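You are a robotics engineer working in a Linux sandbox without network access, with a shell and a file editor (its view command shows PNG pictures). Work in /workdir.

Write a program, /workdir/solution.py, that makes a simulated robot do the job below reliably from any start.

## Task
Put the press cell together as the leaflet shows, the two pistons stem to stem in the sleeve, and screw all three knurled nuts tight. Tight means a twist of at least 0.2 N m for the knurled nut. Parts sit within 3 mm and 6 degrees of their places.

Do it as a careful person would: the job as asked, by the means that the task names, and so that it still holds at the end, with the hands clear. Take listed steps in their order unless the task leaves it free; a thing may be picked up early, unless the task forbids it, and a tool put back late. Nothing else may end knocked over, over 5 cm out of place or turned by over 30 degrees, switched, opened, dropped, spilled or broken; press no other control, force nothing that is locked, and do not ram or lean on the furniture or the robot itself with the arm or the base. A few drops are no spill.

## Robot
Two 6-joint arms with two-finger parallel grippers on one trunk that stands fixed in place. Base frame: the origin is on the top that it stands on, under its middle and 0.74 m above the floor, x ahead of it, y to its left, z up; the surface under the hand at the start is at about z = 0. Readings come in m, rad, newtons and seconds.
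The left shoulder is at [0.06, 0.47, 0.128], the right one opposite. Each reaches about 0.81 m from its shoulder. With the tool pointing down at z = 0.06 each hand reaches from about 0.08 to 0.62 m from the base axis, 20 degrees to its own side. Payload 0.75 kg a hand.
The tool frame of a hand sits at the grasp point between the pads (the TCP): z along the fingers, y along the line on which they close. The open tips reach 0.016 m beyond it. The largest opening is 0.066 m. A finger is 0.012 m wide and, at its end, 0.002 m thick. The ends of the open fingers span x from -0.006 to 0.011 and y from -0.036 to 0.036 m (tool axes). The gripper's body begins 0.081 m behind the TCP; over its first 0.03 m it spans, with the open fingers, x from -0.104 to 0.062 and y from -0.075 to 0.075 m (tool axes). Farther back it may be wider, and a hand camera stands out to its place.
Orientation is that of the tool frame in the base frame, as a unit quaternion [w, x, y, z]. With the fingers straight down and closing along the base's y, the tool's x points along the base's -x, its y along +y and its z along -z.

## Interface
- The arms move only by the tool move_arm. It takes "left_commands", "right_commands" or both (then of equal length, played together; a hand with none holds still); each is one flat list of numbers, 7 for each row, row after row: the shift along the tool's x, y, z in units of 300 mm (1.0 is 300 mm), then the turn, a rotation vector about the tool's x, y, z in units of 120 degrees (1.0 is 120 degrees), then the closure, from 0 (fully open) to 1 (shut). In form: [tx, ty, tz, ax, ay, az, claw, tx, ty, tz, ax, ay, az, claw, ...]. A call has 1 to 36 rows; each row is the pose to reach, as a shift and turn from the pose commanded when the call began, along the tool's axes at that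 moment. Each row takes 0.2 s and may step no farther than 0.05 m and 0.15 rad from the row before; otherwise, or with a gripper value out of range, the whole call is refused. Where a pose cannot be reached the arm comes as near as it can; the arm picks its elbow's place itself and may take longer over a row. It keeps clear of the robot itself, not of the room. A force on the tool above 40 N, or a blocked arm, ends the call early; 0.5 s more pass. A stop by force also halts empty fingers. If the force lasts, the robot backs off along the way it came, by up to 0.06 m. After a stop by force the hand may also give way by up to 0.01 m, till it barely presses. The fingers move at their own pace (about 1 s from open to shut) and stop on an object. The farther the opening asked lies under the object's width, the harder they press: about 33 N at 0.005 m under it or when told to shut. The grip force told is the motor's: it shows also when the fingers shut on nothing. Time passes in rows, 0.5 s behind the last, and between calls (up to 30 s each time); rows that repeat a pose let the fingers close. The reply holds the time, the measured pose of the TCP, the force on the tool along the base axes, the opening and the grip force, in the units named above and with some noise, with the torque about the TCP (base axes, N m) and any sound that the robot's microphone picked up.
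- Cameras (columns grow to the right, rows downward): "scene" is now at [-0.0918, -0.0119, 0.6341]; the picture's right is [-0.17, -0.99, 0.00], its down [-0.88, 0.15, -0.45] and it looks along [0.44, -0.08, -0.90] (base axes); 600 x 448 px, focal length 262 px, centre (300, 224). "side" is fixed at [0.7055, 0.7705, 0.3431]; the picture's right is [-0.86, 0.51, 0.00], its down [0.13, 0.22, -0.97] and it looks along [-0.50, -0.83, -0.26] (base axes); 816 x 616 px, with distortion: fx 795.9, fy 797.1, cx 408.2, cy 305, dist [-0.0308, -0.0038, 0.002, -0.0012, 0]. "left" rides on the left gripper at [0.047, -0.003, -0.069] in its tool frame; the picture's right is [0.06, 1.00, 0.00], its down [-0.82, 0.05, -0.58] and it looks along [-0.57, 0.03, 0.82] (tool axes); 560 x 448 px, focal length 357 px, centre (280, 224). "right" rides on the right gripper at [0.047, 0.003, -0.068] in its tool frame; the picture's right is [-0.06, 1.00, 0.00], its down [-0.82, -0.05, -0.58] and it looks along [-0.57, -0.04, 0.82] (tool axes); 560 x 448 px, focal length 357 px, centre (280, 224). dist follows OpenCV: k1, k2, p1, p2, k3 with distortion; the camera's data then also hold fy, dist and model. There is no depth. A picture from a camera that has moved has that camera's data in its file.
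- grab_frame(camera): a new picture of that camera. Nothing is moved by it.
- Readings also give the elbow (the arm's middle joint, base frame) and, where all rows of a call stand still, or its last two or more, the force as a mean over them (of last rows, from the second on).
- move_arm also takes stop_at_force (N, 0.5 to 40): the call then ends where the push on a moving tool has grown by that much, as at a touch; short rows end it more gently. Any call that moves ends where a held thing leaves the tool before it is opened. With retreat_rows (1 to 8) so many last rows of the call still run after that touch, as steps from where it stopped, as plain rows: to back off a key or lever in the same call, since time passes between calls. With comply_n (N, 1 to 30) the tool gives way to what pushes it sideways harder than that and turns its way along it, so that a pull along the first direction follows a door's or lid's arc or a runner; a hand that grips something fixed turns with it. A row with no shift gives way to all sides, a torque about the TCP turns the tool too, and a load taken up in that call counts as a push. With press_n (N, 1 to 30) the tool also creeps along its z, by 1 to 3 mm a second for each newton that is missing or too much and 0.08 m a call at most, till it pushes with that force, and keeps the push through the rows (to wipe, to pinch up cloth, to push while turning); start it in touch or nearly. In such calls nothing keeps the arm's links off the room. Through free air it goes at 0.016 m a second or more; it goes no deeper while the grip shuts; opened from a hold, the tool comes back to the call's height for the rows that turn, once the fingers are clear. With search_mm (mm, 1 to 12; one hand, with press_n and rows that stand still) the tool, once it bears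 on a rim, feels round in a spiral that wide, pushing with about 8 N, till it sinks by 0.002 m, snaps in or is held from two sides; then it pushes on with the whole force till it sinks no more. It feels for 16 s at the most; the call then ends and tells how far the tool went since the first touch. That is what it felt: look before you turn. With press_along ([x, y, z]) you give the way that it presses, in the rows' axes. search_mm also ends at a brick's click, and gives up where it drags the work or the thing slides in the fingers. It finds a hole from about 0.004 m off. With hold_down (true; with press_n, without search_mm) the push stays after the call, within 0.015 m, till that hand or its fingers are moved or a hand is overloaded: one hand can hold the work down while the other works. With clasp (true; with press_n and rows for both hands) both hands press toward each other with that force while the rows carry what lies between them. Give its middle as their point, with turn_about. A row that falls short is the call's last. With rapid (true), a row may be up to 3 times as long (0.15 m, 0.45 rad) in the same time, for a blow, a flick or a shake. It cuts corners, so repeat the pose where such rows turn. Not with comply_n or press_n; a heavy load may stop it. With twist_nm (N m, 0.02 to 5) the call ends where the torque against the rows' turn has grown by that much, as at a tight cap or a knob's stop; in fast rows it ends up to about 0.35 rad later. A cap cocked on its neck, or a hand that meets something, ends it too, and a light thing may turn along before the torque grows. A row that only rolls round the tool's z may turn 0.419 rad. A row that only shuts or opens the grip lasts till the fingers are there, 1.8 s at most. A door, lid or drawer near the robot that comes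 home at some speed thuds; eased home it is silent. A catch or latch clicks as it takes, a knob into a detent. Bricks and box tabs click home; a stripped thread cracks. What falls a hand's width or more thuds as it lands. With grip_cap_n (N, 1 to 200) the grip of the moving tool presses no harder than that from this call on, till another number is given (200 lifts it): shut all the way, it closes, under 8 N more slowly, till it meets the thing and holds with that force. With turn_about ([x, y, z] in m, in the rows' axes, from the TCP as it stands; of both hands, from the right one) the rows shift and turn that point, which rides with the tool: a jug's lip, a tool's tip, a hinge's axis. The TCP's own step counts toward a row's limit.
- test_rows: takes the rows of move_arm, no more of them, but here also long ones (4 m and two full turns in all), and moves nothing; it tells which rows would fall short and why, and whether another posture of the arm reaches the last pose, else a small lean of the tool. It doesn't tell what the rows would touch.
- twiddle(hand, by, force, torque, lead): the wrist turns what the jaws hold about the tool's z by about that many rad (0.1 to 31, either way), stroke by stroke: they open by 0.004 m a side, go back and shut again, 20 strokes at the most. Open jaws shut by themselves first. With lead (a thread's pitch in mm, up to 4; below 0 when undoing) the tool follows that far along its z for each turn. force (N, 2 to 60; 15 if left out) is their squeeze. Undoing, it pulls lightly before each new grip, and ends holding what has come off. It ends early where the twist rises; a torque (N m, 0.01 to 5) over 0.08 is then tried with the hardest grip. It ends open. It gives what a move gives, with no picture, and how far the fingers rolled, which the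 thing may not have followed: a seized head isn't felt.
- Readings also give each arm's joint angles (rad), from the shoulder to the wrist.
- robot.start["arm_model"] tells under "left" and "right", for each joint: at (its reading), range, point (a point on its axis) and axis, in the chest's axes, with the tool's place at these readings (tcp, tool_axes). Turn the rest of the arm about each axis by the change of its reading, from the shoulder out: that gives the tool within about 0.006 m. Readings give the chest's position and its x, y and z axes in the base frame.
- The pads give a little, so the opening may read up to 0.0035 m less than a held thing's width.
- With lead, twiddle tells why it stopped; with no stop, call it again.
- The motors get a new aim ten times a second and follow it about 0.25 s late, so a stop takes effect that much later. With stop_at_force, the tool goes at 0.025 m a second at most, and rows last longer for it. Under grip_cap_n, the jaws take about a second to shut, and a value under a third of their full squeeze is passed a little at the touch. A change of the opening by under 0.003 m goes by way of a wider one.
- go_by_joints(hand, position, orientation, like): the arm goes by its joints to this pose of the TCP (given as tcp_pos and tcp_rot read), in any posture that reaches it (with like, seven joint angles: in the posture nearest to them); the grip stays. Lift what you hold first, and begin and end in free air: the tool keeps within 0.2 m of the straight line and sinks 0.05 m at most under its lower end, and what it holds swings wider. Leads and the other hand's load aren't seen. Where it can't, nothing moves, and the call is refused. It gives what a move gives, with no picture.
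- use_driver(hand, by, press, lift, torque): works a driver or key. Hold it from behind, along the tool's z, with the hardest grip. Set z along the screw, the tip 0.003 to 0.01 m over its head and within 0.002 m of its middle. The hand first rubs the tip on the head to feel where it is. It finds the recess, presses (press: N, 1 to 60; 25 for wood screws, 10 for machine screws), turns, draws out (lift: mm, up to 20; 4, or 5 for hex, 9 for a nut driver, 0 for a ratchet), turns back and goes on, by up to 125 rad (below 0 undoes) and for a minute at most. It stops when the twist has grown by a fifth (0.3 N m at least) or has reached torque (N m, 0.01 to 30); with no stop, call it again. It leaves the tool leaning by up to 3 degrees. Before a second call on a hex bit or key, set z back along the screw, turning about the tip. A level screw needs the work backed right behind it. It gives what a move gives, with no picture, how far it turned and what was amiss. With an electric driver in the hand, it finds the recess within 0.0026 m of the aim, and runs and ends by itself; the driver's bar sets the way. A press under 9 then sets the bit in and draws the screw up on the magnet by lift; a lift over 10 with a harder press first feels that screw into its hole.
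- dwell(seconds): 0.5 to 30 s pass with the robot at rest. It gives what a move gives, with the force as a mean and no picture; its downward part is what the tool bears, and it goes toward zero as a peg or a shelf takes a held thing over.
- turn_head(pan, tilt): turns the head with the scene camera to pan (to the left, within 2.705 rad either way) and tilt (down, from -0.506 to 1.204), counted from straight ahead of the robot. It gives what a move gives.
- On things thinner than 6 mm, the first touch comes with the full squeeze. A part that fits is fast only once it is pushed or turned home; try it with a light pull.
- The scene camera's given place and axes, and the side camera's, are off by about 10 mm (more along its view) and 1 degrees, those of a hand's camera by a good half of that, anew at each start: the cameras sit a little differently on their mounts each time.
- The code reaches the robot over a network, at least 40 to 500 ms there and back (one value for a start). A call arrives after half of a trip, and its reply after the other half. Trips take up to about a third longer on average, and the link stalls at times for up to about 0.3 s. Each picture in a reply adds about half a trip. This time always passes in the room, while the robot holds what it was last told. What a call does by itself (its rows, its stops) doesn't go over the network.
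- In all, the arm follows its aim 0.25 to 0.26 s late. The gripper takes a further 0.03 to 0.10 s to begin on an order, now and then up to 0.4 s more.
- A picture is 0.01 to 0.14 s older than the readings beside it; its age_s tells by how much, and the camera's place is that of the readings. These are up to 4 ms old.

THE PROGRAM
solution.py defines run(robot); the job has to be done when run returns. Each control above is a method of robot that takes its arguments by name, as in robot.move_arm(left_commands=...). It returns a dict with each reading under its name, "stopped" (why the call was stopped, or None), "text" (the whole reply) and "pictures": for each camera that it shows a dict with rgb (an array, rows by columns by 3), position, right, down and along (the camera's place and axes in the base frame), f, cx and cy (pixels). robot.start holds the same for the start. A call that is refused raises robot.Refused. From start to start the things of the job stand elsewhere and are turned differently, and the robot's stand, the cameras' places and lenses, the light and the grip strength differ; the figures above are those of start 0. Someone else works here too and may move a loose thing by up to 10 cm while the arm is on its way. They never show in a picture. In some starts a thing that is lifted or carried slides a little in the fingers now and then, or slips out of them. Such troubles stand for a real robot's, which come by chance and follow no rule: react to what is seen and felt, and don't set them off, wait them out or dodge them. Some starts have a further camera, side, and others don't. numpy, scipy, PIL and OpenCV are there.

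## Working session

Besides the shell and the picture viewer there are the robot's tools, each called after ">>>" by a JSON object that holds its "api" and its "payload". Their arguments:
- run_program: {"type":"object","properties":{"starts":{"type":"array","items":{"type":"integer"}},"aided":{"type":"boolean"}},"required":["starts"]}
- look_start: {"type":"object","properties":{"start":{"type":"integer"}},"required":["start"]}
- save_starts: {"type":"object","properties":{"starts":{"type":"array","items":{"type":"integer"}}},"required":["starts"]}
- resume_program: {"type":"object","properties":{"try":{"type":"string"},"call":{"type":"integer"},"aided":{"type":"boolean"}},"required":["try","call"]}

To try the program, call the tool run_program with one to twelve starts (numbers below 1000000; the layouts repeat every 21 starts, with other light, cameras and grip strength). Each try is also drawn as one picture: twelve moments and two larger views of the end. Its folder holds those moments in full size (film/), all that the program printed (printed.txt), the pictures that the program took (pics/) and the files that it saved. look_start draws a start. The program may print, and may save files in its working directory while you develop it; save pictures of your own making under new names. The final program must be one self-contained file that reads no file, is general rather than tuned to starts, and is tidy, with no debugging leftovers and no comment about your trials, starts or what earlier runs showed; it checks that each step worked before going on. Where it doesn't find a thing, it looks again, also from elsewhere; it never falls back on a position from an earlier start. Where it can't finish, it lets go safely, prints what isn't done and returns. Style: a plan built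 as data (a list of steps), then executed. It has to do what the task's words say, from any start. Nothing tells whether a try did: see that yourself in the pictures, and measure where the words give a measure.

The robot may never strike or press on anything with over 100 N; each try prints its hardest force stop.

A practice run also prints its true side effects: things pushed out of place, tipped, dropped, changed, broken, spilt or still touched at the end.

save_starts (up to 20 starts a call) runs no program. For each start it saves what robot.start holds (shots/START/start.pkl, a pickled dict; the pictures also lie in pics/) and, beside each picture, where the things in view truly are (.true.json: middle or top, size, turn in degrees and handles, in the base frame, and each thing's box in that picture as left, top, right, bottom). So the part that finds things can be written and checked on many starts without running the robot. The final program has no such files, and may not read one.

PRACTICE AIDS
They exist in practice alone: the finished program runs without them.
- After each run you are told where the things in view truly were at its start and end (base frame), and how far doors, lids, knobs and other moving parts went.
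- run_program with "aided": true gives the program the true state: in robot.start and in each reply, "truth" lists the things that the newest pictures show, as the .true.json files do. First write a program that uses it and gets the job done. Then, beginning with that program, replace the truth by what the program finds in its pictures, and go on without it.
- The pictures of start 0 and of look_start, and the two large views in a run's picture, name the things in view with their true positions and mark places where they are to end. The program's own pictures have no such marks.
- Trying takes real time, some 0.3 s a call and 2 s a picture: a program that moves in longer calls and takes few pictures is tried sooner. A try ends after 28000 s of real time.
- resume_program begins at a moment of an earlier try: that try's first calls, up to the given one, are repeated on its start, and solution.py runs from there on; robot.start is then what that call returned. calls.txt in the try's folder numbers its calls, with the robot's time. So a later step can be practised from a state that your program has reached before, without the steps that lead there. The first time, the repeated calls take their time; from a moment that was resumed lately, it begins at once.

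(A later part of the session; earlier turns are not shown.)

```bash
cd /workdir && cat src/80_handling.py src/90_plan.py
```

```text
# ---------------------------------------------------------------- handling the parts

STAYS = np.array([1.2 * MM, 1.2 * MM, 0.8 * MM, 0.005, 0.005, 0.02])    # how far off a thing just seen may be
BASE_STAYS = np.array([0.8 * MM, 0.8 * MM, 0.7 * MM, 0.003, 0.003, 0.008])
BASE_NUDGED = np.array([3 * MM, 3 * MM, 0.7 * MM, 0.003, 0.003, 0.05])
HELD_FAST = np.array([0.6 * MM, 0.4 * MM, 0.6 * MM, 0.01, 0.012, 0.01])
HELD_LOOSELY = np.array([4 * MM, 0.5 * MM, 4 * MM, 0.02, 0.12, 0.02])
PADS = pose(p=TIP - 6 * MM * UP)


def sight(bench, arm, part, near=False):
    """Measure where a part stands, from close by or from a viewpoint."""
    picture = arm.look()
    picture.solids = bench.solids(but=part)
    if near or bench.in_cell(part.middle):
        fit = picture.track(part.shape, part.pose, STAYS)
    else:
        upright = abs(part.pose[2, 2]) > 0.9 and part.kind != 'plate'
        turns = pose(turn(2, np.array([0] if upright else range(-20, 21, 4)) * DEG), part.middle)
        fit = picture.locate(part.shape, turns @ shifted(part.pose, -part.middle), 20 * MM, ON_TABLE)
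    log('sight', part.kind, '%.2f' % fit.score, fit.points, (fit.pose[:3, 3] - part.pose[:3, 3]) * 1e3, Part(part.kind, fit.pose).middle * 1e3, true_of(part.kind, part.middle))  # dev
    if fit.score > SEEN:
        part.pose = fit.pose
    elif not near or fit.points > 100:
        bench.lose(part)
    if not near:
        take_stock(bench, picture)
    if part not in bench.parts:
        raise Trouble(f'the {part.kind} is not where it was seen last')


def check_grip(arm):
    if arm.width < 5 * MM:
        raise Trouble(f'the {arm.part.kind} is not in the fingers')


def check_hold(bench, arm):
    """See how the part sits in the fingers; the picture."""
    check_grip(arm)
    picture, part = arm.look(), arm.part
    picture.solids = bench.solids(but=part)
    pads, expected = arm.tool @ PADS, arm.tool @ arm.hold
    fit = picture.track(part.shape, expected, HELD_FAST, pads)
    swung = pads @ pose(turn(1, np.arange(-15, 16, 3) * DEG)) @ inv(pads) @ expected
    slid = picture.best_fit(part.shape, expected, HELD_LOOSELY, pads,
                            picture.search(part.shape, swung, 10 * MM, pads[:3, [0, 2]].T, count=6))
    log('hold', part.kind, '%.2f' % fit.score, fit.points, six(inv(pads) @ fit.pose @ inv(expected) @ pads), 'loose %.2f' % slid.score, six(inv(pads) @ slid.pose @ inv(expected) @ pads), 'w %.1f' % (arm.width * 1e3))  # dev
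    if slid.score > fit.score + 0.07:
        fit = slid
    if fit.score > SEEN:
        arm.hold = inv(arm.tool) @ fit.pose
    part.pose = arm.tool @ arm.hold
    log('    at', part.middle * 1e3, 'tilt %.1f' % (np.arccos(part.pose[2, 2]) / DEG), true_of(part.kind, part.middle))  # dev
    return picture


def check_base(bench, picture):
    """Measure the base once more, so that it and the hand are known in the same picture."""
    picture.solids = [(part.shape, part.pose) for part in bench.parts if not part.seated]
    cell, base = bench.cell(), levelled(bench.base)
    fit = picture.best_fit(cell, base, BASE_STAYS, starts=[bench.base])
    log('    base %.2f' % fit.score, fit.points, six(pose(p=-bench.base[:3, 3]) @ fit.pose @ inv(bench.base) @ pose(p=bench.base[:3, 3])), fit.pose[:3, 3] * 1e3, true_of('press cell base', bench.base[:3, 3]))  # dev
    for good, degrees, reach in ((0.7, 8, 8 * MM), (SEEN + 0.05, 36, 35 * MM)):
        if fit.score < good:
            turns = pose(turn(2, np.arange(-degrees, degrees + 1, 2) * DEG))
            moved = picture.locate(cell, base @ turns, reach, BASE_NUDGED)
            if merit(moved) > merit(fit) + 12 and moved.score > fit.score + 0.04:
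                log('    base moved %.2f' % moved.score, moved.points, six(inv(base) @ moved.pose))  # dev
                fit = moved
    if fit.score > SEEN:
        bench.move_base(fit.pose)
    elif fit.score < SEEN - 0.12 and fit.points > 150:
        raise Trouble('the base is not where it was seen last')


def pick(bench, arm, part, grip):
    """Take a part from the table, or from where it sits amiss in the cell, and lift it."""
    in_cell = bench.in_cell(part.middle)
    opening = min(OPEN, grip.width + (SPARE / 2 if in_cell else SPARE))

    def grasp(near=None):
        reach = best_reach(bench.room(arm, without=part), part.kind, part.pose, grip, in_cell, near)
        if reach is None:
            raise Trouble(f'the {part.kind} cannot be gripped as planned')
        return reach

    def before(tool):
        return shifted(tool, (GATE - lowest(part.kind, part.pose)) * UP) if in_cell else tool @ STAND_OFF

    bench.take_turn(arm)
    reach = grasp()
    if not in_cell and bench.go_and_see(arm, part.middle, reach.q):
        sight(bench, arm, part)
        reach = grasp(reach.q)
    bench.travel(arm, arm.build.joints_near(before(reach.tool), reach.q), opening)
    was = part.middle
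    if not in_cell:
        sight(bench, arm, part, near=True)
    tool = shifted(reach.tool, part.middle - was)
    arm.glide(before(tool), tool)
    miss = arm.settle(tool, within=(0.6 * MM, 0.6 * MM))
    log('at grasp', miss * 1e3)  # dev
    sight(bench, arm, part, near=True)
    held = inv(arm.tool) @ part.pose
    arm.fingers(0.0)
    if abs(arm.width - grip.width + 1.5 * MM) > 3.5 * MM:
        arm.fingers(opening)
        arm.glide(before(tool))
        raise Trouble(f'the fingers did not close on the {part.kind} as expected')
    arm.part, arm.hold, arm.grip = part, centred(part.kind, held, grip), grip
    if not part.threaded:
        arm.glide(shifted(arm.tool, (arm.free_height - tool[2, 3] if in_cell else 45 * MM) * UP), stride=20 * MM)
        check_hold(bench, arm)


def centred(kind, held, grip):
    """The pose in the tool frame that a part takes when the fingers close on it."""
    ideal = grip.hold @ inv(symmetries(kind))
    move = to_six(inv(PADS) @ held @ inv(ideal) @ PADS)
    if kind == 'plate':
        move = move[np.argmin(norm(move[:, 3:], axis=1))]
        return PADS @ from_six(move * [1, 0, 1, 0, 1, 0]) @ inv(PADS) @ grip.hold
    axis = held[:3, 2] * [1, 0, 1]
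    return pose(swing(held[:3, 2], axis / norm(axis)) @ held[:3, :3], held[:3, 3] * [1, 0, 1])


def bring(bench, arm, at, height, in_cell=False):
    """Carry the part to that height over a pose; the pose, turned as the hand will have it."""
    reach = best_reach(bench.room(arm), arm.part.kind, at, arm.grip._replace(hold=arm.hold), in_cell, arm.q)
    if reach is None:
        raise Trouble(f'the {arm.part.kind} cannot be placed as it sits in the fingers')
    bench.travel(arm, arm.build.joints_near(shifted(reach.tool, height * UP), reach.q))
    return reach.tool @ arm.hold


def let_go(arm, spare):
    part, arm.part = arm.part, None
    part.pose = arm.tool @ arm.hold
    arm.ease()
    arm.fingers(min(OPEN, arm.grip.width + spare))


def put_down(bench, arm, rest):
    part, rest = arm.part, bring(bench, arm, rest, 45 * MM)
    check_hold(bench, arm)
    arm.glide(shifted(rest, 3 * MM * UP) @ inv(arm.hold))
    arm.settle(shifted(rest, -0.5 * MM * UP) @ inv(arm.hold), within=(3 * MM, 0.5 * MM), tries=2)
    log('put at', six(inv(rest) @ arm.tool @ arm.hold))  # dev
    let_go(arm, SPARE)
    part.pose = shifted(rest, (part.pose[:3, 3] - rest[:3, 3]) * [1, 1, 0])
    arm.look(); log('left at', part.middle * 1e3, true_of(part.kind, part.middle))  # dev
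    arm.glide(arm.tool @ STAND_OFF, stride=15 * MM)
    arm.look(); log('left at', part.middle * 1e3, true_of(part.kind, part.middle))  # dev


class Seating:
    """A held part on its way down into its seat."""

    def __init__(self, bench, arm, step):
        self.bench, self.arm, self.part = bench, arm, arm.part
        self.seat, self.entry, self.gate = step.seat, step.entry, GATE - lowest(step.kind, step.seat)

    @property
    def nose(self):
        """The middle of the end that goes in first, in the part's frame."""
        return point(inv(self.seat), [*self.seat[:2, 3], lowest(self.part.kind, self.seat)])

    def arrive(self):
        base = self.bench.base
        self.seat = inv(base) @ bring(self.bench, self.arm, base @ self.seat, self.gate, in_cell=True)
        self.measure()

    def measure(self):
        check_base(self.bench, check_hold(self.bench, self.arm))

    def above(self, height, spin=0.0):
        """The tool pose that has the part at this height over its seat, turned clockwise by spin."""
        return shifted(self.bench.base @ self.seat @ pose(turn(2, -spin)), height * UP) @ inv(self.arm.hold)

    def approach(self):
        self.arm.glide(self.above(self.gate), self.above(self.entry + 4 * MM))

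    @property
    def offset(self):
        return point(self.arm.tool @ self.arm.hold, self.nose) - point(self.bench.base @ self.seat, self.nose)

    def line_up(self):
        self.measure()
        self.arm.settle(self.above(self.entry + 2 * MM), point(self.arm.hold, self.nose), tries=4)
        log('settled', self.offset * 1e3)  # dev

    def lower(self, height, stride=3 * MM):
        reply = self.arm.glide(self.above(height), stride=stride)
        log('pushed', '%.0f' % (height * 1e3), self.offset * 1e3, reply[f'{self.arm.side}_wrist_force'])  # dev
        return self.offset[2]

    def wiggle(self, height):
        """Push down while going round in a small circle."""
        self.arm.glide(*[shifted(self.above(height), r * MM * flat(k * np.pi / 4))
                         for k, r in enumerate([0.6] * 8 + [1.2] * 8 + [0])])
        log('wiggled', '%.0f' % (height * 1e3), self.offset * 1e3)  # dev
        return self.offset[2]

    def enter(self, depth):
        """Line the part up and push it that deep into its counterpart; whether it goes in."""
        self.line_up()
        enough = max(self.entry - 0.55 * depth, self.entry / 2)
        return self.lower(self.entry - depth, 2 * MM) < enough or self.wiggle(self.entry - depth) < enough


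def insert(bench, arm, step):
    """Lower the held part into its seat, and let go once it has entered."""
    seating = Seating(bench, arm, step)
    seating.arrive()
    seating.approach()
    for _ in range(3):
        if seating.enter(8 * MM):
            break
        arm.glide(seating.above(step.entry + 4 * MM))
    else:
        raise Trouble(f'the {step.kind} does not enter its seat')
    if step.entry > 8 * MM:
        seating.lower(-2 * MM)
    let_go(arm, SPARE / 2)
    arm.rise()


def check_seated(bench, arm, part, step):
    """Look from the side, and if in doubt from elsewhere too, whether a part sits in its seat."""
    amiss = Fit(None)
    for eye, slants in itertools.product(sorted(bench.arms, key=lambda a: a is not arm), ((50, 68), (25, 48))):
        bench.take_turn(eye)
        if not bench.go_and_see(eye, part.middle, slants=np.array(slants) * DEG):
            continue
        picture = eye.look()
        check_base(bench, picture)
        picture.solids = bench.solids(but=part)
        seat = bench.base @ step.seat
        middle = pose(p=Part(part.kind, seat).middle)
        home = picture.track(part.shape, seat, np.array([0.4 * MM] * 3 + [0.008] * 3), middle)
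        free = picture.track(part.shape, seat, np.array([3 * MM] * 3 + [0.1, 0.1, 0.01]), middle)
        off = to_six(inv(middle) @ free.pose @ inv(seat) @ middle)
        log('seated?', part.kind, '%.2f' % home.score, home.points, 'free %.2f' % free.score, six(from_six(off)), true_of(part.kind, part.middle), true_of('press cell base', part.middle))  # dev
        close = off[2] < 1.5 * MM and norm(off[:3]) < 3 * MM and norm(off[3:]) < 3.5 * DEG
        if home.score > max(SEEN, free.score - 0.04) or (free.score > SEEN and close):
            part.pose, part.seated = seat, True
            return
        amiss = max(amiss, free, key=SCORE)
    if amiss.score > SEEN:
        part.pose = amiss.pose
        raise Trouble(f'the {part.kind} sits askew or too high')
    bench.lose(part)
    raise Trouble(f'the {part.kind} is not to be seen in its seat')


# ---------------------------------------------------------------- the plan

# seat: the part's pose on the base; entry: how far above that it meets its counterpart
Step = namedtuple('Step', 'name kind seat entry action')
TRIES = 6


def at_height(z, xy=(0, 0)):
    return pose(p=np.array([*xy, z]) * MM)


PLAN = [
    Step('lower cup, open side up, in the ring', 'cup', at_height(14), 3 * MM, insert),
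    Step('lower piston, stem up, in the cup', 'piston', at_height(22), 4 * MM, insert),
    Step('sleeve over the stem', 'sleeve', at_height(36), 22 * MM, insert),
    Step('jacket over the sleeve', 'jacket', at_height(36), 40 * MM, insert),
    Step('upper piston, stem down, in the sleeve', 'piston', at_height(58) @ upside_down('piston'), 18 * MM, insert),
    Step('upper cup, open side down, on the piston', 'cup', at_height(90) @ upside_down('cup'), 4 * MM, insert),
    Step('top plate over the three posts', 'plate', at_height(102.3), 22 * MM, insert),
] + [Step(f'nut {k + 1} screwed tight', 'nut', at_height(114.3, post), 10 * MM, screw)
     for k, post in enumerate(POSTS)]


def carry_out(bench, step):
    """Bring a part to its seat, by way of the table where need be, and check that it sits there."""
    survey(bench)
    for _ in range(5):
        leg = first_leg(bench, step.kind, step.seat)
        pick(bench, leg.arm, leg.part, leg.grip)
        if leg.rest is None:
            step.action(bench, leg.arm, step)
            return check_seated(bench, leg.arm, leg.part, step)
        put_down(bench, leg.arm, leg.rest)
    raise Trouble(f'the {step.kind} does not come to hand the right way round')


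def set_aside(bench, arm):
    """Stand the held part on a free place of the table."""
    kind, grip = arm.part.kind, arm.grip._replace(hold=arm.hold)
    spots = sorted(bench.free_spots(kind), key=lambda spot: norm(spot - bench.base[:3, 3]))
    for tilt, spot in itertools.product(TILTS[kind][:3], spots):
        for bearing in np.arange(0, 360, 45) * DEG if tilt == 90 or kind == 'plate' else [0]:
            rest = resting(kind, spot, tilt, bearing)
            if best_reach(bench.room(arm), kind, rest, grip):
                return put_down(bench, arm, rest)
    raise Trouble(f'there is no place to put the {kind} down')


def stand_back(bench):
    """Free and empty both hands, and park them."""
    for arm in bench.arms:
        if arm.part and arm.part.threaded:
            let_go(arm, SPARE / 2)
        elif arm.part and arm.width < 5 * MM:
            bench.lose(arm.part)
        arm.rise()
        if arm.part:
            set_aside(bench, arm)
    bench.park(*bench.arms)


def attempt(action, *args):
    """Whether an action goes through; if not, what happened is printed."""
    try:
        action(*args)
    except Trouble as trouble:
        print(f'  {trouble}')
        log('TROUBLE', trouble, [f.name for f in traceback.extract_tb(trouble.__traceback__)][1:])  # dev
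        return False
    return True


def recover(bench):
    return any(attempt(stand_back, bench) for _ in range(3))


def achieve(bench, step):
    """Try a step until it has worked; whether it has."""
    for _ in range(TRIES):
        if attempt(carry_out, bench, step):
            return True
        if not recover(bench):
            break
        if bench.calibrated:
            attempt(follow_base, bench)
    return False


def run(robot):
    bench = Bench(robot)
    attempt(bench.clear_the_view)
    for number, step in enumerate(PLAN):
        if not achieve(bench, step):
            print('Not done: ' + '; '.join(left.name for left in PLAN[number:]))
            return
        print(f'Done: {step.name}')
    recover(bench)
```

```bash
cd /workdir && cat src/72_survey.py src/85_screw.py src/45_finding.py
```

```text
# ---------------------------------------------------------------- taking stock

STOCK = Counter(cup=2, piston=2, sleeve=1, jacket=1, plate=1, nut=3)
PANS = (0.0, 0.9, -0.9)
BALL = np.array([np.array(way) / norm(way) for way in itertools.product((-1, 0, 1), repeat=3) if any(way)])


def cover_drums(picture, drums):
    for x, y, radius, foot, top in drums:
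        picture.cover(np.array([(x, y, z) + radius * flat(a) for a in np.arange(0, 6.28, 0.4) for z in (foot, top)]), 3)


def cover_known(bench, picture):
    """Leave out of a picture all that is accounted for."""
    cover_drums(picture, [drum for drum in FIXTURES if drum[3] == 0] + drums_round(BASE, bench.base))
    picture.cover(np.vstack([MAST[0] + share * (MAST[1] - MAST[0]) + 0.03 * BALL for share in (0, 0.7)]))
    if bench.leaflet is not None:
        picture.cover(apply(bench.leaflet, LEAFLET_STAND))
    for arm in bench.arms:
        if np.abs(arm.q - PARKED).max() < 0.1:
            for *centre, radius in arm.balls(arm.width):
                picture.cover(point(arm.tool, centre) + radius * BALL)
    for part in bench.parts:
        picture.cover(apply(part.pose, part.shape.cloud), 2)


def overview(bench, pan=0.0):
    """A picture of the table from the head, with the arms out of the way."""
    bench.park(*bench.arms)
    bench.robot.turn_head(pan=pan, tilt=1.2)
    picture = Picture(bench.robot.grab_frame(camera='scene')['pictures']['scene'])
    picture.camera = picture.camera @ bench.head_error
    return picture


def find_base(bench):
    """Find the leaflet and the base from the head, and calibrate the arms on the base."""
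    bench.base = bench.leaflet = None
    for pan in PANS:
        picture = overview(bench, pan)
        if bench.leaflet is None:
            bench.leaflet = find_leaflet(picture)
        if bench.leaflet is not None:
            picture.cover(apply(bench.leaflet, LEAFLET_CORNERS), 2)
        if bench.base is None:
            fit = best_base(picture)
            log('base in overview %.2f' % fit.score, fit.pose[:3, 3] * 1e3, true_of('press cell base', UP))  # dev
            bench.base = levelled(fit.pose) if fit.score > 0.55 else None
        if bench.base is not None and bench.leaflet is not None:
            break
    if bench.base is None:
        raise Trouble('the base is nowhere to be seen')
    bench.calibrate_arms()
    align_head(bench)


def follow_base(bench):
    """See from the head whether the cell has been moved."""
    turns = pose(turn(2, np.arange(-60, 60, 6) * DEG))
    fit = overview(bench).locate(bench.cell(), bench.base @ turns, 0.11, ON_TABLE)
    log('cell in overview %.2f' % fit.score, six(inv(bench.base) @ fit.pose))  # dev
    move = to_six(inv(bench.base) @ fit.pose)
    if fit.score > 0.55 and (norm(move[:3]) > 5 * MM or abs(move[5]) > 5 * DEG):
        bench.move_base(levelled(fit.pose))


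def align_head(bench):
    """Learn the head camera's true seat from the things that the hands have measured."""
    picture, things = overview(bench), Group(bench.solids())
    spread = np.array([10 * MM, 10 * MM, 20 * MM, 0.02, 0.02, 0.02])
    starts = [picture.fit(things, pose(), spread, picture.camera, (6, 4, 2.5), T @ inv(bench.base)).pose
              for T in picture.search(BASE, [bench.base], 0.04)]
    fit = picture.best_fit(things, pose(), spread, picture.camera, starts)
    log('head %.2f' % fit.score, six(inv(picture.camera) @ inv(fit.pose) @ picture.camera))  # dev
    if fit.score > 0.55:
        bench.head_error = bench.head_error @ inv(picture.camera) @ inv(fit.pose) @ picture.camera
        picture.camera = inv(fit.pose) @ picture.camera
        leaflet = None if missing(bench) else find_leaflet(picture)
        if leaflet is not None:
            bench.leaflet, bench.leaflet_margin = leaflet, 10 * MM


def take_stock(bench, picture, aim=None):
    """Note the parts in a hand's picture that are not known yet; round the place aimed at, look harder."""
    cover_known(bench, picture)
    spots = [spot for spot in blobs(picture) if norm(spot - picture.camera[:3, 3]) < 0.24]
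    for spot in spots + ([] if aim is None else [aim]):
        part = picture.shows(picture.pixels(spot[None]))[0] and identify(
            picture, spot, thorough=aim is not None and norm(spot - aim) < 0.04)
        if not part or any(norm(part.middle - other.middle) < 0.02 for other in bench.parts):
            continue
        log('found', part.kind, part.middle * 1e3, 'tilt %.0f' % (np.arccos(part.pose[2, 2]) / DEG), identify.note, true_of(part.kind, part.middle))  # dev
        picture.cover(apply(part.pose, part.shape.cloud), 2)
        moved = [other for other in bench.parts if other.kind == part.kind and not other.seated]
        if moved and not missing(bench)[part.kind]:
            bench.lose(min(moved, key=lambda other: norm(other.middle - part.middle)))
        if missing(bench)[part.kind]:
            bench.parts.append(part)


def missing(bench):
    return STOCK - Counter(part.kind for part in bench.parts)


def inspect(bench, spots):
    """Look closely at places, about in their order, until no part is missing."""
    here = SHOULDERS[0]
    while spots and missing(bench):
        likely = range(min(len(spots), sum(missing(bench).values())))
        here = spots.pop(min(likely, key=lambda k: norm(spots[k] - here) + (spots[k][1] * here[1] < 0)))
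        if any(norm((here - part.middle)[:2]) < part.shape.radius + 8 * MM for part in bench.parts):
            continue
        log('inspect', here * 1e3)  # dev
        for arm in sorted(bench.arms, key=lambda arm: norm(arm.build.root[:3, 3] - here)):
            bench.take_turn(arm)
            if bench.go_and_see(arm, here):
                take_stock(bench, arm.look(), here)
                break


def find_parts(bench):
    """Look for the missing parts: where the head sees something, and then with the hands all over the table."""
    for pan in PANS:
        if missing(bench):
            picture = overview(bench, pan)
            cover_known(bench, picture)
            inspect(bench, blobs(picture)[:sum(missing(bench).values()) + 5])
    places, near = lattice(0.14, 8 * MM)
    inspect(bench, sorted(places[near], key=lambda place: norm(place - bench.base[:3, 3]))[:24])
    if missing(bench):
        raise Trouble('not to be found: ' + ', '.join(missing(bench).elements()))


def survey(bench):
    """Find whatever is not known yet, or not any more."""
    if not bench.calibrated:
        find_base(bench)
    find_parts(bench)
    if bench.table is None:
        align_head(bench)
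        stood_on = [*(part.middle for part in bench.parts), bench.base[:3, 3], *SHOULDERS, *(SHOULDERS + (0.1, 0, 0))]
        bench.table = cv2.convexHull((np.array(stood_on)[:, :2] / MM).astype(np.float32))


# ---------------------------------------------------------------- screwing a nut on

LEAD = 1.25 * MM / (2 * np.pi)                  # how far a nut sinks for each rad
THREAD = 7.8 * MM                               # how far over its seat a nut takes the thread
SNUG = 0.12                                     # N m by which the twist grows when a nut meets the plate
TIGHT = 0.2                                     # N m


class Screwing(Seating):
    """A nut that is turned down its stud, stroke by stroke."""

    def __init__(self, bench, arm, step):
        super().__init__(bench, arm, step)
        self.height = np.clip(self.offset[2], 0, THREAD)        # how far the nut still has to go

    def reckon(self):
        """Count turns from where the hand is now."""
        turned = inv(self.bench.base @ self.seat) @ self.arm.tool @ self.arm.hold
        self.seat = self.seat @ pose(turn(2, heading(turned[:3, 0])))

    def span(self, sign):
        """How far the hand can turn on (sign 1) or back (-1) about the stud."""
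        room, spins, q = self.bench.room(self.arm), sign * np.arange(0, 6, 0.1), [self.arm.q]
        T = self.above(self.offset[2], spins)
        for tool in T:
            q.append(self.arm.build.joints_near(tool, q[-1]))
        free = turnable(room, self.above(0.0, spins), np.array(q[1:]), self.arm.grip)
        return spins[np.argmin([*free[3:], False]) + 2] if free[3] else 0.0

    def spin(self, angle, start, end, swivel, **options):
        """Turn about the stud, going from one height to another."""
        shares = np.linspace(0, 1, int(abs(angle) / swivel) + 2)[1:]
        goals = [self.above(start + (end - start) * share, angle * share) for share in shares]
        reply = self.arm.glide(*goals, stride=0.1, swivel=0.44, rapid=True, **options)
        self.reckon()
        return reply

    def stroke(self, angle, swivel):
        """Turn the nut on with a light push; whether it came up against something."""
        height = self.offset[2] - 2 * MM
        stopped = self.spin(angle, height, height - LEAD * angle, swivel, twist_nm=SNUG)['stopped']
        self.height = max(0.0, self.height - LEAD * angle)
        log('stroke %.1f' % angle, 'h %.1f' % (self.height * 1e3), self.offset * 1e3, 'w %.1f' % (self.arm.width * 1e3))  # dev
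        return bool(stopped)

    def start(self):
        """Set the nut on its stud and turn it; whether it then withstands a light pull."""
        self.arm.glide(self.above(self.entry + 8 * MM))
        self.spin(self.span(-1), self.entry + 8 * MM, self.entry + 5 * MM, 0.35)
        self.line_up()
        if self.lower(self.entry - 6 * MM, 2 * MM) > THREAD + 0.7 * MM:
            self.wiggle(self.entry - 6 * MM)
        self.height = THREAD
        self.stroke(self.span(1), 0.2)
        before = self.offset[2]
        self.arm.glide(shifted(self.arm.tool, 4.5 * MM * UP), stride=1.6 * MM)
        log('pull %.1f' % ((self.offset[2] - before) * 1e3), self.offset * 1e3)  # dev
        self.part.threaded = self.offset[2] < before + 2.7 * MM
        return self.part.threaded

    def turn_back(self, most):
        self.arm.ease()
        self.arm.fingers(self.arm.grip.width + 10 * MM)
        self.arm.hold = self.arm.grip.hold
        self.reckon()
        self.spin(max(-most, self.span(-1)), self.height, self.height, 0.35)

    def regrip(self, most):
        """Open, turn back, and close on the middle of the nut."""
        arm = self.arm
        self.turn_back(most)
        self.part.pose = shifted(self.bench.base @ self.seat, self.height * UP)
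        check_base(self.bench, arm.look())
        arm.settle(self.above(self.height), point(arm.hold, self.nose), (0.6 * MM, 1.2 * MM), tries=2)
        arm.fingers(0.0)
        log('regrip', self.offset * 1e3, 'w %.1f' % (arm.width * 1e3), true_of('nut', self.part.middle))  # dev
        check_grip(arm)

    def run_down(self):
        """Turn the nut in long strokes until it comes up against the plate."""
        for _ in range(50):
            self.regrip(2 * np.pi)
            angle = self.span(1)
            if self.stroke(angle, 0.35 if self.height - LEAD * angle > 0.5 * MM else 0.14):
                return
        raise Trouble('the nut turns and turns without coming to a stop')

    def twists(self, angle):
        """Turn on in small steps; the twist that the wrist reads after each."""
        for spin in np.arange(0.1, min(angle, max(0.1, self.span(1))) + 0.05, 0.1):
            q = self.arm.build.joints_near(self.above(self.height - 2 * MM, spin), self.arm.q)
            moment = self.arm.play([self.arm.order(q)])[f'{self.arm.side}_moment']
            yield -self.arm.tool[:3, 2] @ moment

    def tighten(self):
        """Pull the nut up, a little at a time since the fingers slip; the twist that was reached twice."""
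        self.turn_back(0.8)
        friction, felt, base = np.median(list(self.twists(0.4))), [0.0, 0.0], self.bench.base
        log('friction %.3f' % friction)  # dev
        for _ in range(8):
            self.regrip(0.8)
            if abs(to_six(inv(base) @ self.bench.base)[5]) > 8 * DEG:       # the whole cell turns along
                break
            for twist in self.twists(0.6):
                felt.append(twist - friction)
                log('twist %.2f' % felt[-1])  # dev
                if sorted(felt)[-2] > 1.15 * TIGHT:
                    return sorted(felt)[-2]
            if max(felt) < SNUG / 2:
                self.run_down()
        return sorted(felt)[-2]


def screw(bench, arm, step):
    """Start the held nut on its stud, run it down and pull it tight."""
    nut = Screwing(bench, arm, step)
    if not nut.part.threaded:
        nut.arrive()
        if not any(nut.start() for _ in range(4)):
            raise Trouble('the nut does not take the thread')
    nut.run_down()
    twist = nut.tighten()
    let_go(arm, SPARE / 2)
    arm.rise()
    log('TIGHT %.2f' % twist)  # dev
    if twist < TIGHT:
        print(f'Not done: {step.name}; the fingers bring up only {twist:.2f} N m')


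# ---------------------------------------------------------------- finding things in pictures

SEEN = 0.45                                     # the least score of a fit that is believed
ON_TABLE = np.array([10 * MM, 10 * MM, 1.5 * MM, 0.006, 0.006, 0.3])    # how far off a thing may stand
# bounds on how much warmer than the table a part looks, at the 25th and the 90th percentile of its pixels
WARMTH = {'nut': ((-0.1, 0.36), (1, 2)), 'sleeve': ((0.1, 0.15), (0.4, 0.45)), 'plate': ((-2, -2), (-0.2, 0.1))}
GREY = ((-0.15, -0.1), (0.13, 0.2))
SHOULDERS = np.array([Build(side).root[:3, 3] * [1, 1, 0] for side in SIDE])
LEAFLET_CORNERS = np.array([(x * LEAFLET_HALF_WIDTH, y, z) for x in (-1, 1) for y, z in (
    (0, 0), (LEAFLET_HEIGHT / np.tan(LEAFLET_SLOPE), LEAFLET_HEIGHT))])
LEAFLET_STAND = np.vstack([LEAFLET_CORNERS, LEAFLET_CORNERS[::2] + (0, LEAFLET_DEPTH, 0)])


def lattice(gap, height=0.0):
    """Level places round the robot, in rows and columns, and which of them an arm can reach."""
    x, y = np.meshgrid(np.arange(-0.2, 0.76, gap), np.arange(-0.8, 0.81, gap))
    places = np.dstack([x, y, np.full(x.shape, height)])
    return places, norm(places[:, :, None] - SHOULDERS, axis=-1).min(-1) < 0.72


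def find_leaflet(picture):
    """The leaflet's pose: where its sheet covers the most of cream and the least of table and floor."""
    bright, warm, plain = tints(picture.tone, picture.covered == 0)
    cream = plain & (warm + 0.4 * bright > 0.075) & (warm > 0.02) & (warm < 0.2)
    cream = cv2.morphologyEx(cream.astype(np.uint8), cv2.MORPH_CLOSE, np.ones((5, 5)))
    evidence = np.where(cream, 1, np.where(plain & (bright < -0.2), 0, -1)).astype(np.float32)

    def stand(x, y, angle):
        return pose(turn(2, angle), [x, y, 0]) @ pose(p=-LEAFLET_CORNERS.mean(0) * [1, 1, 0])

    def covers(place):
        sheet = np.zeros_like(cream)
        corners = picture.pixels(apply(stand(*place), LEAFLET_CORNERS))
        cv2.fillConvexPoly(sheet, cv2.convexHull(np.clip(corners, -2000, 2000).round().astype(np.int32)), 1)
        return cv2.mean(evidence, sheet)[0] * cv2.countNonZero(sheet)

    densest = cv2.minMaxLoc(cv2.GaussianBlur(cream.astype(np.float32), (0, 0), 40, borderType=cv2.BORDER_CONSTANT))[3]
    middle = picture.ground(np.array(densest), LEAFLET_HEIGHT / 2)
    places = [np.array([*middle[:2], angle]) for angle in np.arange(0, 360, 30) * DEG]
    for scale, keep in zip(0.7**np.arange(11), [12, 8, 6, 4, 3, 2, 2, 1, 1, 1, 1]):
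        steps = DICE.normal(0, [0.05, 0.05, 0.25], (50, 3)) * scale
        places = sorted((max([place, *(place + steps)], key=covers) for place in places), key=covers)[-keep:]
    return stand(*places[0]) if covers(places[0]) > 0.02 * picture.scale(middle)**2 else None


def best_base(picture):
    """The best fit of the base anywhere within reach."""
    places, near = lattice(0.16)
    starts = [start for place in places[near & (norm(places, axis=-1) > 0)]
              for start in picture.search(BASE, pose(turn(2, np.arange(0, 120, 10) * DEG), place), 0.085, count=1)]
    fits = [picture.fit(BASE, start, ON_TABLE * [1, 1, 6, 3, 3, 1]) for start in starts
            if drum_distance(start[:3, 3], np.array(FIXTURES)).min() > 0.03]
    return max(fits, key=merit, default=Fit(pose()))


def blobs(picture):
    """Places where something small stands out from the table, the plainest first."""
    places, near = lattice(2.5 * MM, 8 * MM)
    pixels = picture.pixels(places).astype(np.float32)
    shown = picture.shows(pixels.reshape(-1, 2)).reshape(near.shape)
    if not (shown & near).any():
        return []
    top = cv2.remap(np.clip(picture.tone * 0.95, 0, 255).astype(np.uint8), pixels, None, cv2.INTER_LINEAR)
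    fill = cv2.blur(top * shown[..., None].astype(np.float32), (41, 41)) / (
        cv2.blur(shown.astype(np.float32), (41, 41))[..., None] + 1e-4)
    ground = cv2.medianBlur(np.where(shown[..., None], top, fill).astype(np.uint8), 41)
    bright, _, plain = tints(ground, shown & near)
    sharp = cv2.morphologyEx(picture.tone, cv2.MORPH_GRADIENT, np.ones((5, 5))) - 6 * picture.grain
    contrast = np.maximum(norm(top.astype(np.float32) - ground, axis=2),
                          2 * cv2.remap(sharp.mean(2), pixels, None, cv2.INTER_LINEAR))
    spot = cv2.GaussianBlur(np.minimum(contrast, 40) * shown, (0, 0), 3.5)
    ring = cv2.circle(np.zeros((29, 29), np.uint8), (14, 14), 14, 1)
    line = np.max([np.minimum(np.roll(spot, step, (0, 1)), np.roll(spot, -step, (0, 1)))
                   for step in np.argwhere(ring[:15]) - 14], 0)
    table = shown & plain & (bright > -0.25)
    blue = tints(top, shown & near)[1] < -0.18
    salience = ((spot - 0.4 * cv2.dilate(spot, ring) - 0.3 * line + 10 * blue)
                * cv2.GaussianBlur(1.0 * table, (0, 0), 6) * (table & near))
    peaks = (spot >= cv2.dilate(spot, np.ones((17, 17)))) & (salience > 7)
    return list(places[peaks][np.argsort(-salience[peaks])])


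def merit(fit):
    """How much of a picture a fit explains."""
    return (fit.score - 0.3) * fit.points


def attitudes(kind, spot, tilt):
    """The poses, in all bearings that look different, of a part that rests at a spot with this tilt."""
    bearings = range(0, 120, 6) if kind == 'plate' else range(0, 360, 12) if tilt % 180 else [0]
    return np.array([resting(kind, spot, tilt, bearing * DEG) for bearing in bearings])


def coloured_like(picture, kind, at):
    """Whether a picture has the colour of this kind of part at a pose."""
    shape, (low, high) = SHAPES[kind], WARMTH.get(kind, GREY)
    pixels = picture.pixels(apply(at, 0.8 * shape.cloud + 0.1 * shape.height * UP))
    x, y = pixels[picture.shows(pixels)].round().astype(int).T
    warmth = np.percentile(picture.warmth[y, x], [25, 90]) if len(x) > 0.7 * len(pixels) else np.nan
    return np.all(np.less(low, warmth) & np.less(warmth, high))


def identify(picture, spot, thorough):
    """The part that rests at about this spot, or None. Unless thorough, only a plain one that stands upright."""
    found = []
    for lying in (False, True)[:1 + thorough]:
        for kind, shape in SHAPES.items():
            for tilt in (tilt for tilt in TILTS[kind] if bool(tilt % 180) == lying):
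                starts = picture.search(shape, attitudes(kind, spot, tilt), max(shape.height, shape.radius))
                fits = [picture.fit(shape, T, ON_TABLE, pose(p=T[:3, 3]))
                        for T in starts if coloured_like(picture, kind, T)]
                favour = 1.3 if (kind, tilt) == ('cup', 0) else 1.0     # a white cup's hollow shows only faintly
                found += [(merit(fit) * favour, fit.score, Part(kind, fit.pose)) for fit in fits if fit.score > 0.5]
        worth, score, part = max(found, key=lambda entry: entry[0], default=(0, 0, None))
        identify.note = ' '.join('%s%.0f:%.2f/%.0f' % (p.kind[:3], p.pose[2, 2], s, w) for w, s, p in sorted(found, key=lambda e: -e[0])[:5])  # dev
        if score > 0.6 and worth > 12:
            return part
    return part if thorough and worth > 10 else None
```

```bash
cd /workdir && cat src/40_vision.py src/50_calib.py; cat dev/off.py dev/rv.py dev/ed.py
```

```text
# ---------------------------------------------------------------- measuring in pictures

LEVEL = np.eye(3)[:2]
# score: the share of the edge points that lie on an edge; weight: the pose's inverse covariance
Fit = namedtuple('Fit', 'pose score weight points', defaults=(0.0, np.zeros((6, 6)), 0))
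SCORE = operator.attrgetter('score')


def tints(tone, among):
    """How much brighter and warmer each pixel is than the grey table, and whether it is free of green."""
    red, green, blue = np.moveaxis(np.log(tone + 1.0), -1, 0)
    plain = np.abs(green - (red + blue) / 2) < 0.045
    table = among & plain & (green > np.percentile(green[among], 70) - 0.25)
    return *(tint - np.median(tint[table] if table.any() else tint) for tint in (green, red - blue)), plain


class Picture:
    """A camera picture together with the camera's pose, as well as that is known."""

    def __init__(self, data):
        self.rgb = np.asarray(data['rgb'])
        self.focal, self.centre = data['f'], np.array([data['cx'], data['cy']]) - 0.5
        self.camera = rigid(pose(np.array([data['right'], data['down'], data['along']]).T, data['position']))
        self.tone = cv2.GaussianBlur(np.sqrt(self.rgb.astype(np.float32) + 10) * 16, (0, 0), 0.7)
        self.grain = max(0.35, float(np.median(np.abs(self.tone[::3, 2:] - self.tone[::3, :-2]))) * 0.6)
        self.covered = np.zeros(self.rgb.shape[:2], np.uint8)
        self.solids = []                        # (shape, pose) of things that may stand in the way

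    def pixels(self, points):
        seen = apply(inv(self.camera), points)
        return seen[..., :2] / np.maximum(seen[..., 2:], 1e-3) * self.focal + self.centre

    def ground(self, pixel, height=0.0):
        """Where the ray of a pixel meets a level plane."""
        ray = self.camera[:3, :3] @ np.append((pixel - self.centre) / self.focal, 1)
        return self.camera[:3, 3] + ray * (height - self.camera[2, 3]) / min(ray[2], -1e-3)

    def scale(self, at):
        """Pixels to the metre at a place."""
        return self.focal / max(0.05, point(inv(self.camera), at)[2])

    def cover(self, points, rim=4):
        """Leave out of all measuring what lies within the hull of these points."""
        points = points[apply(inv(self.camera), points)[:, 2] > 5 * MM]
        if len(points):
            hull = cv2.convexHull(self.pixels(points).round().astype(np.int32))
            cv2.fillConvexPoly(self.covered, hull, 1)
            cv2.polylines(self.covered, [hull], True, 1, 2 * rim)

    def shows(self, pixels):
        height, width = self.covered.shape
        x, y = np.clip(pixels, 0, (width - 1, height - 1)).round().astype(int).T
        return (x > 2) & (y > 2) & (x < width - 3) & (y < height - 3) & (self.covered[y, x] == 0)

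    def outline(self, shape, T, spacing=2.5):
        """The edge points of a shape at pose T that show, their pixels and the normals there."""
        eye = self.camera[:3, 3]
        points, along = shape.edges(point(inv(T), eye), spacing / self.scale(T[:3, 3]))
        placed = apply(T, points)
        pixels = self.pixels(placed)
        tangent = self.pixels(apply(T, points + along * 1e-4)) - pixels
        shown = self.shows(pixels) & (norm(tangent, axis=1) > 2e-5 * self.scale(T[:3, 3]))
        shown[shown] = in_sight(placed[shown], eye, self.solids)
        normals = tangent[shown] @ [[0, 1], [-1, 0]] / norm(tangent[shown], axis=1, keepdims=True)
        return points[shown], pixels[shown], normals

    def steps(self, pixels, normals, reach):
        """Offsets along the normals at which the colour steps, and how clearly (0 to 1)."""
        offsets = np.arange(-reach - 1, reach + 1.1, 0.5)
        profile = 0
        for aside in (-1, 0, 1):
            at = (pixels + aside * normals @ [[0, 1], [-1, 0]])[:, None] + offsets[:, None] * normals[:, None]
            profile = profile + cv2.remap(self.tone, at.astype(np.float32), None, cv2.INTER_CUBIC,
                                          borderMode=cv2.BORDER_REPLICATE) / 3
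        slope = np.sqrt(((profile[:, 2:] - profile[:, :-2])**2).mean(2))
        a, b, c = slope[:, :-2], slope[:, 1:-1], slope[:, 2:]
        peak = (b > a) & (b >= c)
        return (offsets[2:-2] + peak * 0.25 * (a - c) / np.minimum(a - 2 * b + c, -1e-6),
                peak * b**3 / (b**3 + (3.5 * self.grain)**3))

    def fit(self, shape, T, spread, frame=None, widths=(2.5, 1.5, 1.0, 0.7), start=None):
        """Lay a shape onto the picture's edges.

        T is where it is expected and spread how far off that may be: three shifts and three turns
        in the given frame, or else in the shape's own. widths are the search widths (px).
        """
        about = pose() if frame is None else inv(T) @ frame
        expected, T = T @ about, (T if start is None else start) @ about
        prior = np.diag(1 / np.square(spread))
        for width in widths:
            points, pixels, normals = self.outline(shape, T @ inv(about))
            if len(points) < 8:
                return Fit(expected @ inv(about))
            points = apply(inv(about), points)
            offsets, clear = self.steps(pixels, normals, int(2.5 * width + 1.5))
            for _ in range(4):
                misses = offsets - ((self.pixels(apply(T, points)) - pixels) * normals).sum(1)[:, None]
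                pulls = clear * np.exp(-0.5 * (misses / width)**2)
                pull, miss = pulls.max(1), misses[np.arange(len(points)), pulls.argmax(1)]
                trust = pull / (pull + 0.3) / max(width, 1.0)**2
                relative = inv(self.camera) @ T
                seen = apply(relative, points)
                change = (np.c_[normals, -(normals * seen[:, :2]).sum(1) / seen[:, 2]]
                          * self.focal / seen[:, 2:]) @ relative[:3, :3]
                J = np.c_[change, np.cross(points, change)]
                weight, off = J.T @ (J * trust[:, None]), to_six(inv(expected) @ T)
                held = prior * max(1.0, trust.sum() / 30)       # neighbouring points err together
                T = T @ from_six(np.linalg.solve(weight + held, J.T @ (trust * miss) - held @ off))
        score = pull.sum() / (len(pull) + 5) - 0.004 * off @ prior @ off
        return Fit(rigid(T @ inv(about)), score, weight, len(pull))

    def best_fit(self, shape, T, spread, frame=None, starts=()):
        """The best of several fits, also from a little aside in each way that the shape is free to move."""
        about = pose() if frame is None else inv(T) @ frame
        best = max((self.fit(shape, T, spread, frame, start=start) for start in [T, *starts]), key=SCORE)
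        for _ in range(4):
            firmness, ways = np.linalg.eigh(best.weight * np.outer(spread, spread) / max(best.points, 1))
            hops = [way * spread * min(1.5, 1.1 / np.sqrt(firm)) * sign
                    for firm, way in zip(firmness, ways.T) for sign in (1, -1) if firm > 0.1]
            before, best = best, max([best] + [
                self.fit(shape, T, spread, frame, (1.0, 0.7), best.pose @ about @ from_six(hop) @ inv(about))
                for hop in hops], key=SCORE)
            if best.score < before.score + 0.01:
                break
        return best

    def grain_lines(self):
        """The direction of the edge at each pixel, as a doubled angle, faded where there is none."""
        gx, gy = (cv2.Sobel(self.tone, -1, *order) / 8 for order in ((1, 0), (0, 1)))
        field = np.dstack([(gx * gx - gy * gy).mean(2), (2 * gx * gy).mean(2)])
        return field / (norm(field, axis=2, keepdims=True) + (3 * self.grain)**2)

    def warmth(self):
        return tints(self.tone, self.covered == 0)[1]

    def search(self, shape, poses, reach, axes=LEVEL, count=3):
        """Try each pose at all shifts within reach (m) along two axes; the poses that match best."""
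        step = max(0.6 * MM, reach / 25, 0.8 / self.scale(poses[0][:3, 3]))
        field = cv2.GaussianBlur(self.grain_lines * (self.covered == 0)[..., None], (0, 0),
                                 min(2.5, 0.7 * step * self.scale(poses[0][:3, 3])))
        offsets = np.arange(-int(reach / step), int(reach / step) + 1) * step
        shifts = np.stack(np.meshgrid(offsets, offsets), -1).reshape(-1, 2) @ axes
        moves, found = (shifts @ self.camera[:3, :3]).astype(np.float32).T[..., None], []
        for T in poses:
            points, _, normals = self.outline(shape, T)
            if len(points) < 8:
                continue
            some = slice(None, None, len(points) // 200 + 1)
            x, y, z = apply(inv(self.camera) @ T, points[some]).astype(np.float32).T[:, None] + moves
            zoom, (a, b) = self.focal / np.maximum(z, 1e-3), normals[some].T
            lines = cv2.remap(field, x * zoom + float(self.centre[0]), y * zoom + float(self.centre[1]),
                              cv2.INTER_LINEAR)
            votes = (lines[..., 0] @ (a * a - b * b) + lines[..., 1] @ (2 * a * b)) / (len(a) + 5)
            peaks = votes >= cv2.dilate(votes.reshape(len(offsets), -1), np.ones((5, 5))).ravel()
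            found += [(votes[k], shifts[k], T) for k in np.flatnonzero(peaks)]
        return [shifted(T, by) for _, by, T in sorted(found, key=lambda peak: -peak[0])[:count]]

    def locate(self, shape, poses, reach, spread):
        """The best fit of a thing that stands on the table within reach of one of these poses."""
        starts = self.search(shape, poses, reach) or poses[:1]
        start = max(starts, key=lambda T: self.fit(shape, T, spread, pose(p=T[:3, 3])).score)
        return self.best_fit(shape, start, spread, pose(p=start[:3, 3]))

    def track(self, shape, T, spread, frame=None):
        """The best fit of a thing that is expected at T."""
        starts = self.search(shape, [T], 2 * MM + 2 * max(spread[:3]), self.camera[:3, :2].T)
        return self.best_fit(shape, T, spread, pose(p=T[:3, 3]) if frame is None else frame, starts)


# ---------------------------------------------------------------- where a hand truly is

class Calibration:
    """An arm's true geometry, learnt from views of the base and of its own fingers.

    The unknowns are the camera's seat on the hand (6), the joints' zeros (6) and the height and
    tilt of the arm's foot (3).
    """

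    SPREAD = np.r_[np.array([5, 5, 10]) * MM, np.array([0.6] * 3 + [0.7, 0.5, 0.5, 2.5, 1.6, 1.5]) * DEG,
                   1 * MM, 0.4 * DEG, 0.4 * DEG]
    NOISE = np.r_[[0.3 * MM] * 3, [0.1 * DEG] * 3]

    def __init__(self, side, told_mount):
        self.side, self.told_mount = side, told_mount
        self.build, self.mount = Build(side), told_mount
        self.fingers = None                     # tool pose in the camera's frame, and its weight
        self.views = []                         # joint readings, base pose in the camera's frame, weight

    def whitener(self, fit, noise):
        scatter = np.linalg.inv(fit.weight + np.eye(6)) + np.diag(np.square(noise))
        return np.linalg.cholesky(np.linalg.inv(scatter)).T

    def see_fingers(self, frames):
        """Find the open fingers, which stay dark and in place while the rest of the view changes."""
        mean = np.mean([frame['rgb'] for frame in frames], 0)
        bright = cv2.threshold((16 * np.sqrt(mean.mean(2))).astype(np.uint8), 0, 255, cv2.THRESH_OTSU)[1]
        picture, shadow = (Picture({**frames[0], 'rgb': rgb}) for rgb in (mean, np.dstack([bright] * 3)))
        tool = pose(turn(1, np.pi))
        picture.camera = shadow.camera = tool @ self.told_mount
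        starts = [start for dz in range(-24, 25, 6)
                  for start in shadow.search(FINGER_EDGES, [shifted(tool, dz * MM * UP)], 18 * MM, count=1)]
        rough = max((shadow.fit(FINGER_EDGES, tool, self.SPREAD[:6], widths=(10, 7, 4, 2.5, 1.5), start=start)
                     for start in starts), key=SCORE)
        fit = picture.fit(FINGER_EDGES, tool, self.SPREAD[:6], start=rough.pose)
        if fit.score > 0.8:
            self.fingers = inv(picture.camera) @ fit.pose, self.whitener(fit, self.NOISE / 2)
        return fit.score

    def see_base(self, q, picture, fit):
        self.views.append((q, inv(picture.camera) @ fit.pose, self.whitener(fit, self.NOISE)))

    def solve(self, base):
        """Fit the unknowns to all views; the base's pose and each view's miss in standard deviations."""
        q, seen, whiten = (np.array(column) for column in zip(*self.views))

        def unpack(x):
            x = x * np.r_[self.SPREAD, 0.05, 0.05, 1.0]
            return (Build(self.side, Build(self.side).root @ from_six(np.r_[0, 0, x[12:15], 0]), x[6:12]),
                    shifted(self.told_mount, x[:3]) @ pose(rotmat(x[3:6])),
                    shifted(base, [*x[15:17], 0]) @ pose(turn(2, x[17])))

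        def misses(x):
            build, mount, at = unpack(x)
            rows = [(whiten @ to_six(inv(build.tool(q) @ mount @ seen) @ at)[..., None]).ravel(), x]
            if self.fingers:
                rows.append(self.fingers[1] @ to_six(inv(mount @ self.fingers[0])))
            return np.concatenate(rows)

        result = least_squares(misses, np.zeros(18), loss='soft_l1', f_scale=2.0, ftol=1e-5)
        self.build, self.mount, base = unpack(result.x)
        return base, norm(result.fun[:6 * len(q)].reshape(-1, 6), axis=1)
from rv import *
import types,mod
mod.log=lambda *a:print(*a); mod.true_of=lambda *a:''; mod.six=six=lambda T:to_six(T)*np.r_[[1e3]*3,[1/DEG]*3]
np.set_printoptions(precision=2)
_t=open('/workdir/dev/tail.py').read(); exec(_t[_t.index('def restore'):_t.index('def from_truth')])
def bench_at(r,n):
    b=Bench.__new__(Bench); b.arms=[]; b.table=None; b.head_error=pose(); b.leaflet_margin=.01
    for s in SIDE: a=Arm.__new__(Arm); a.side=s; a.told=Build(s); a.calibration=Calibration(s,pose()); b.arms.append(a)
    restore(b,r.S[n]); return b
from dv import *
KIND={'insulating cup':'cup','cell piston':'piston','pellet sleeve':'sleeve','steel jacket':'jacket','three-armed top plate':'plate','knurled nut':'nut'}
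class Run:
    def __init__(s,name):
        s.dir=glob.glob(f'/workdir/runs/{name}*' if '_' not in name else f'/workdir/runs/{name}')[0]; s.S=pickle.load(open(s.dir+'/states.pkl','rb')); s.L={l['n']:l for l in map(json.loads,open(s.dir+'/log.jsonl'))}
        s.F={int(os.path.basename(f).split('_')[0]):f for f in glob.glob(s.dir+'/pics/*.png') if not os.path.basename(f).startswith('000')}
        ns=[l['n'] for l in map(json.loads,open(s.dir+'/log.jsonl')) if l['call']=='grab_frame']; s.F=dict(zip(ns[::-1],[s.F[k] for k in sorted(s.F)[::-1]]))
    def pic(s,n):
        f=s.F[n]; h=f.split('_')[-1][:-4]; p=Picture(data(f)); p.side=h
        if h=='scene': return p
        a=s.S[n]['arms'][h=='right']; q=a['q']; T=Build(h,a['root'],a['zeros']).tool(q); p.camera=T@a['mount']; p.tool=T; p.arm=a
        for fi in np.split(both_fingers(FINGER,a['width']),2): p.cover(apply(T,fi))
        return p
    def parts(s,n): return [(SHAPES[d['kind']],d['pose']) for d in s.S[n]['parts']]
if __name__=='__main__':
    import sys
    r=Run(sys.argv[1]); ims=[]; sc=float(os.environ.get('SC',1))
    for n in map(int,sys.argv[2:]):
        p=r.pic(n); it=[(sh,T,(0,0,255)) for sh,T in r.parts(n) if point(inv(p.camera),T[:3,3])[2]>.03]+([(BASE,r.S[n]['base'],(0,255,0))] if r.S[n]['base'] is not None else [])
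        a=overlay(p,[] if os.environ.get('RAW') else it,sc=sc,gamma=.8); cv2.putText(a,str(n),(4,16),0,.6,(0,255,255)); ims.append(a)
    cv2.imwrite('/workdir/v/a.png',grid(ims,int(os.environ.get('COLS',min(len(ims),max(1,int(3/sc)))))))
import glob
def path(p): return glob.glob(f'/workdir/src/{p}*.py')[0]
def sub(p,a,b,n=1):
    p=path(p); s=open(p).read(); assert a in s,(p,a); open(p,'w').write(s.replace(a,b,n))
def between(p,a,b,new):
    p=path(p); s=open(p).read(); i=s.index(a); j=s.index(b,i) if b else len(s); open(p,'w').write(s[:i]+new+s[j:])
def add(p,new): open(path(p),'a').write(new)
```

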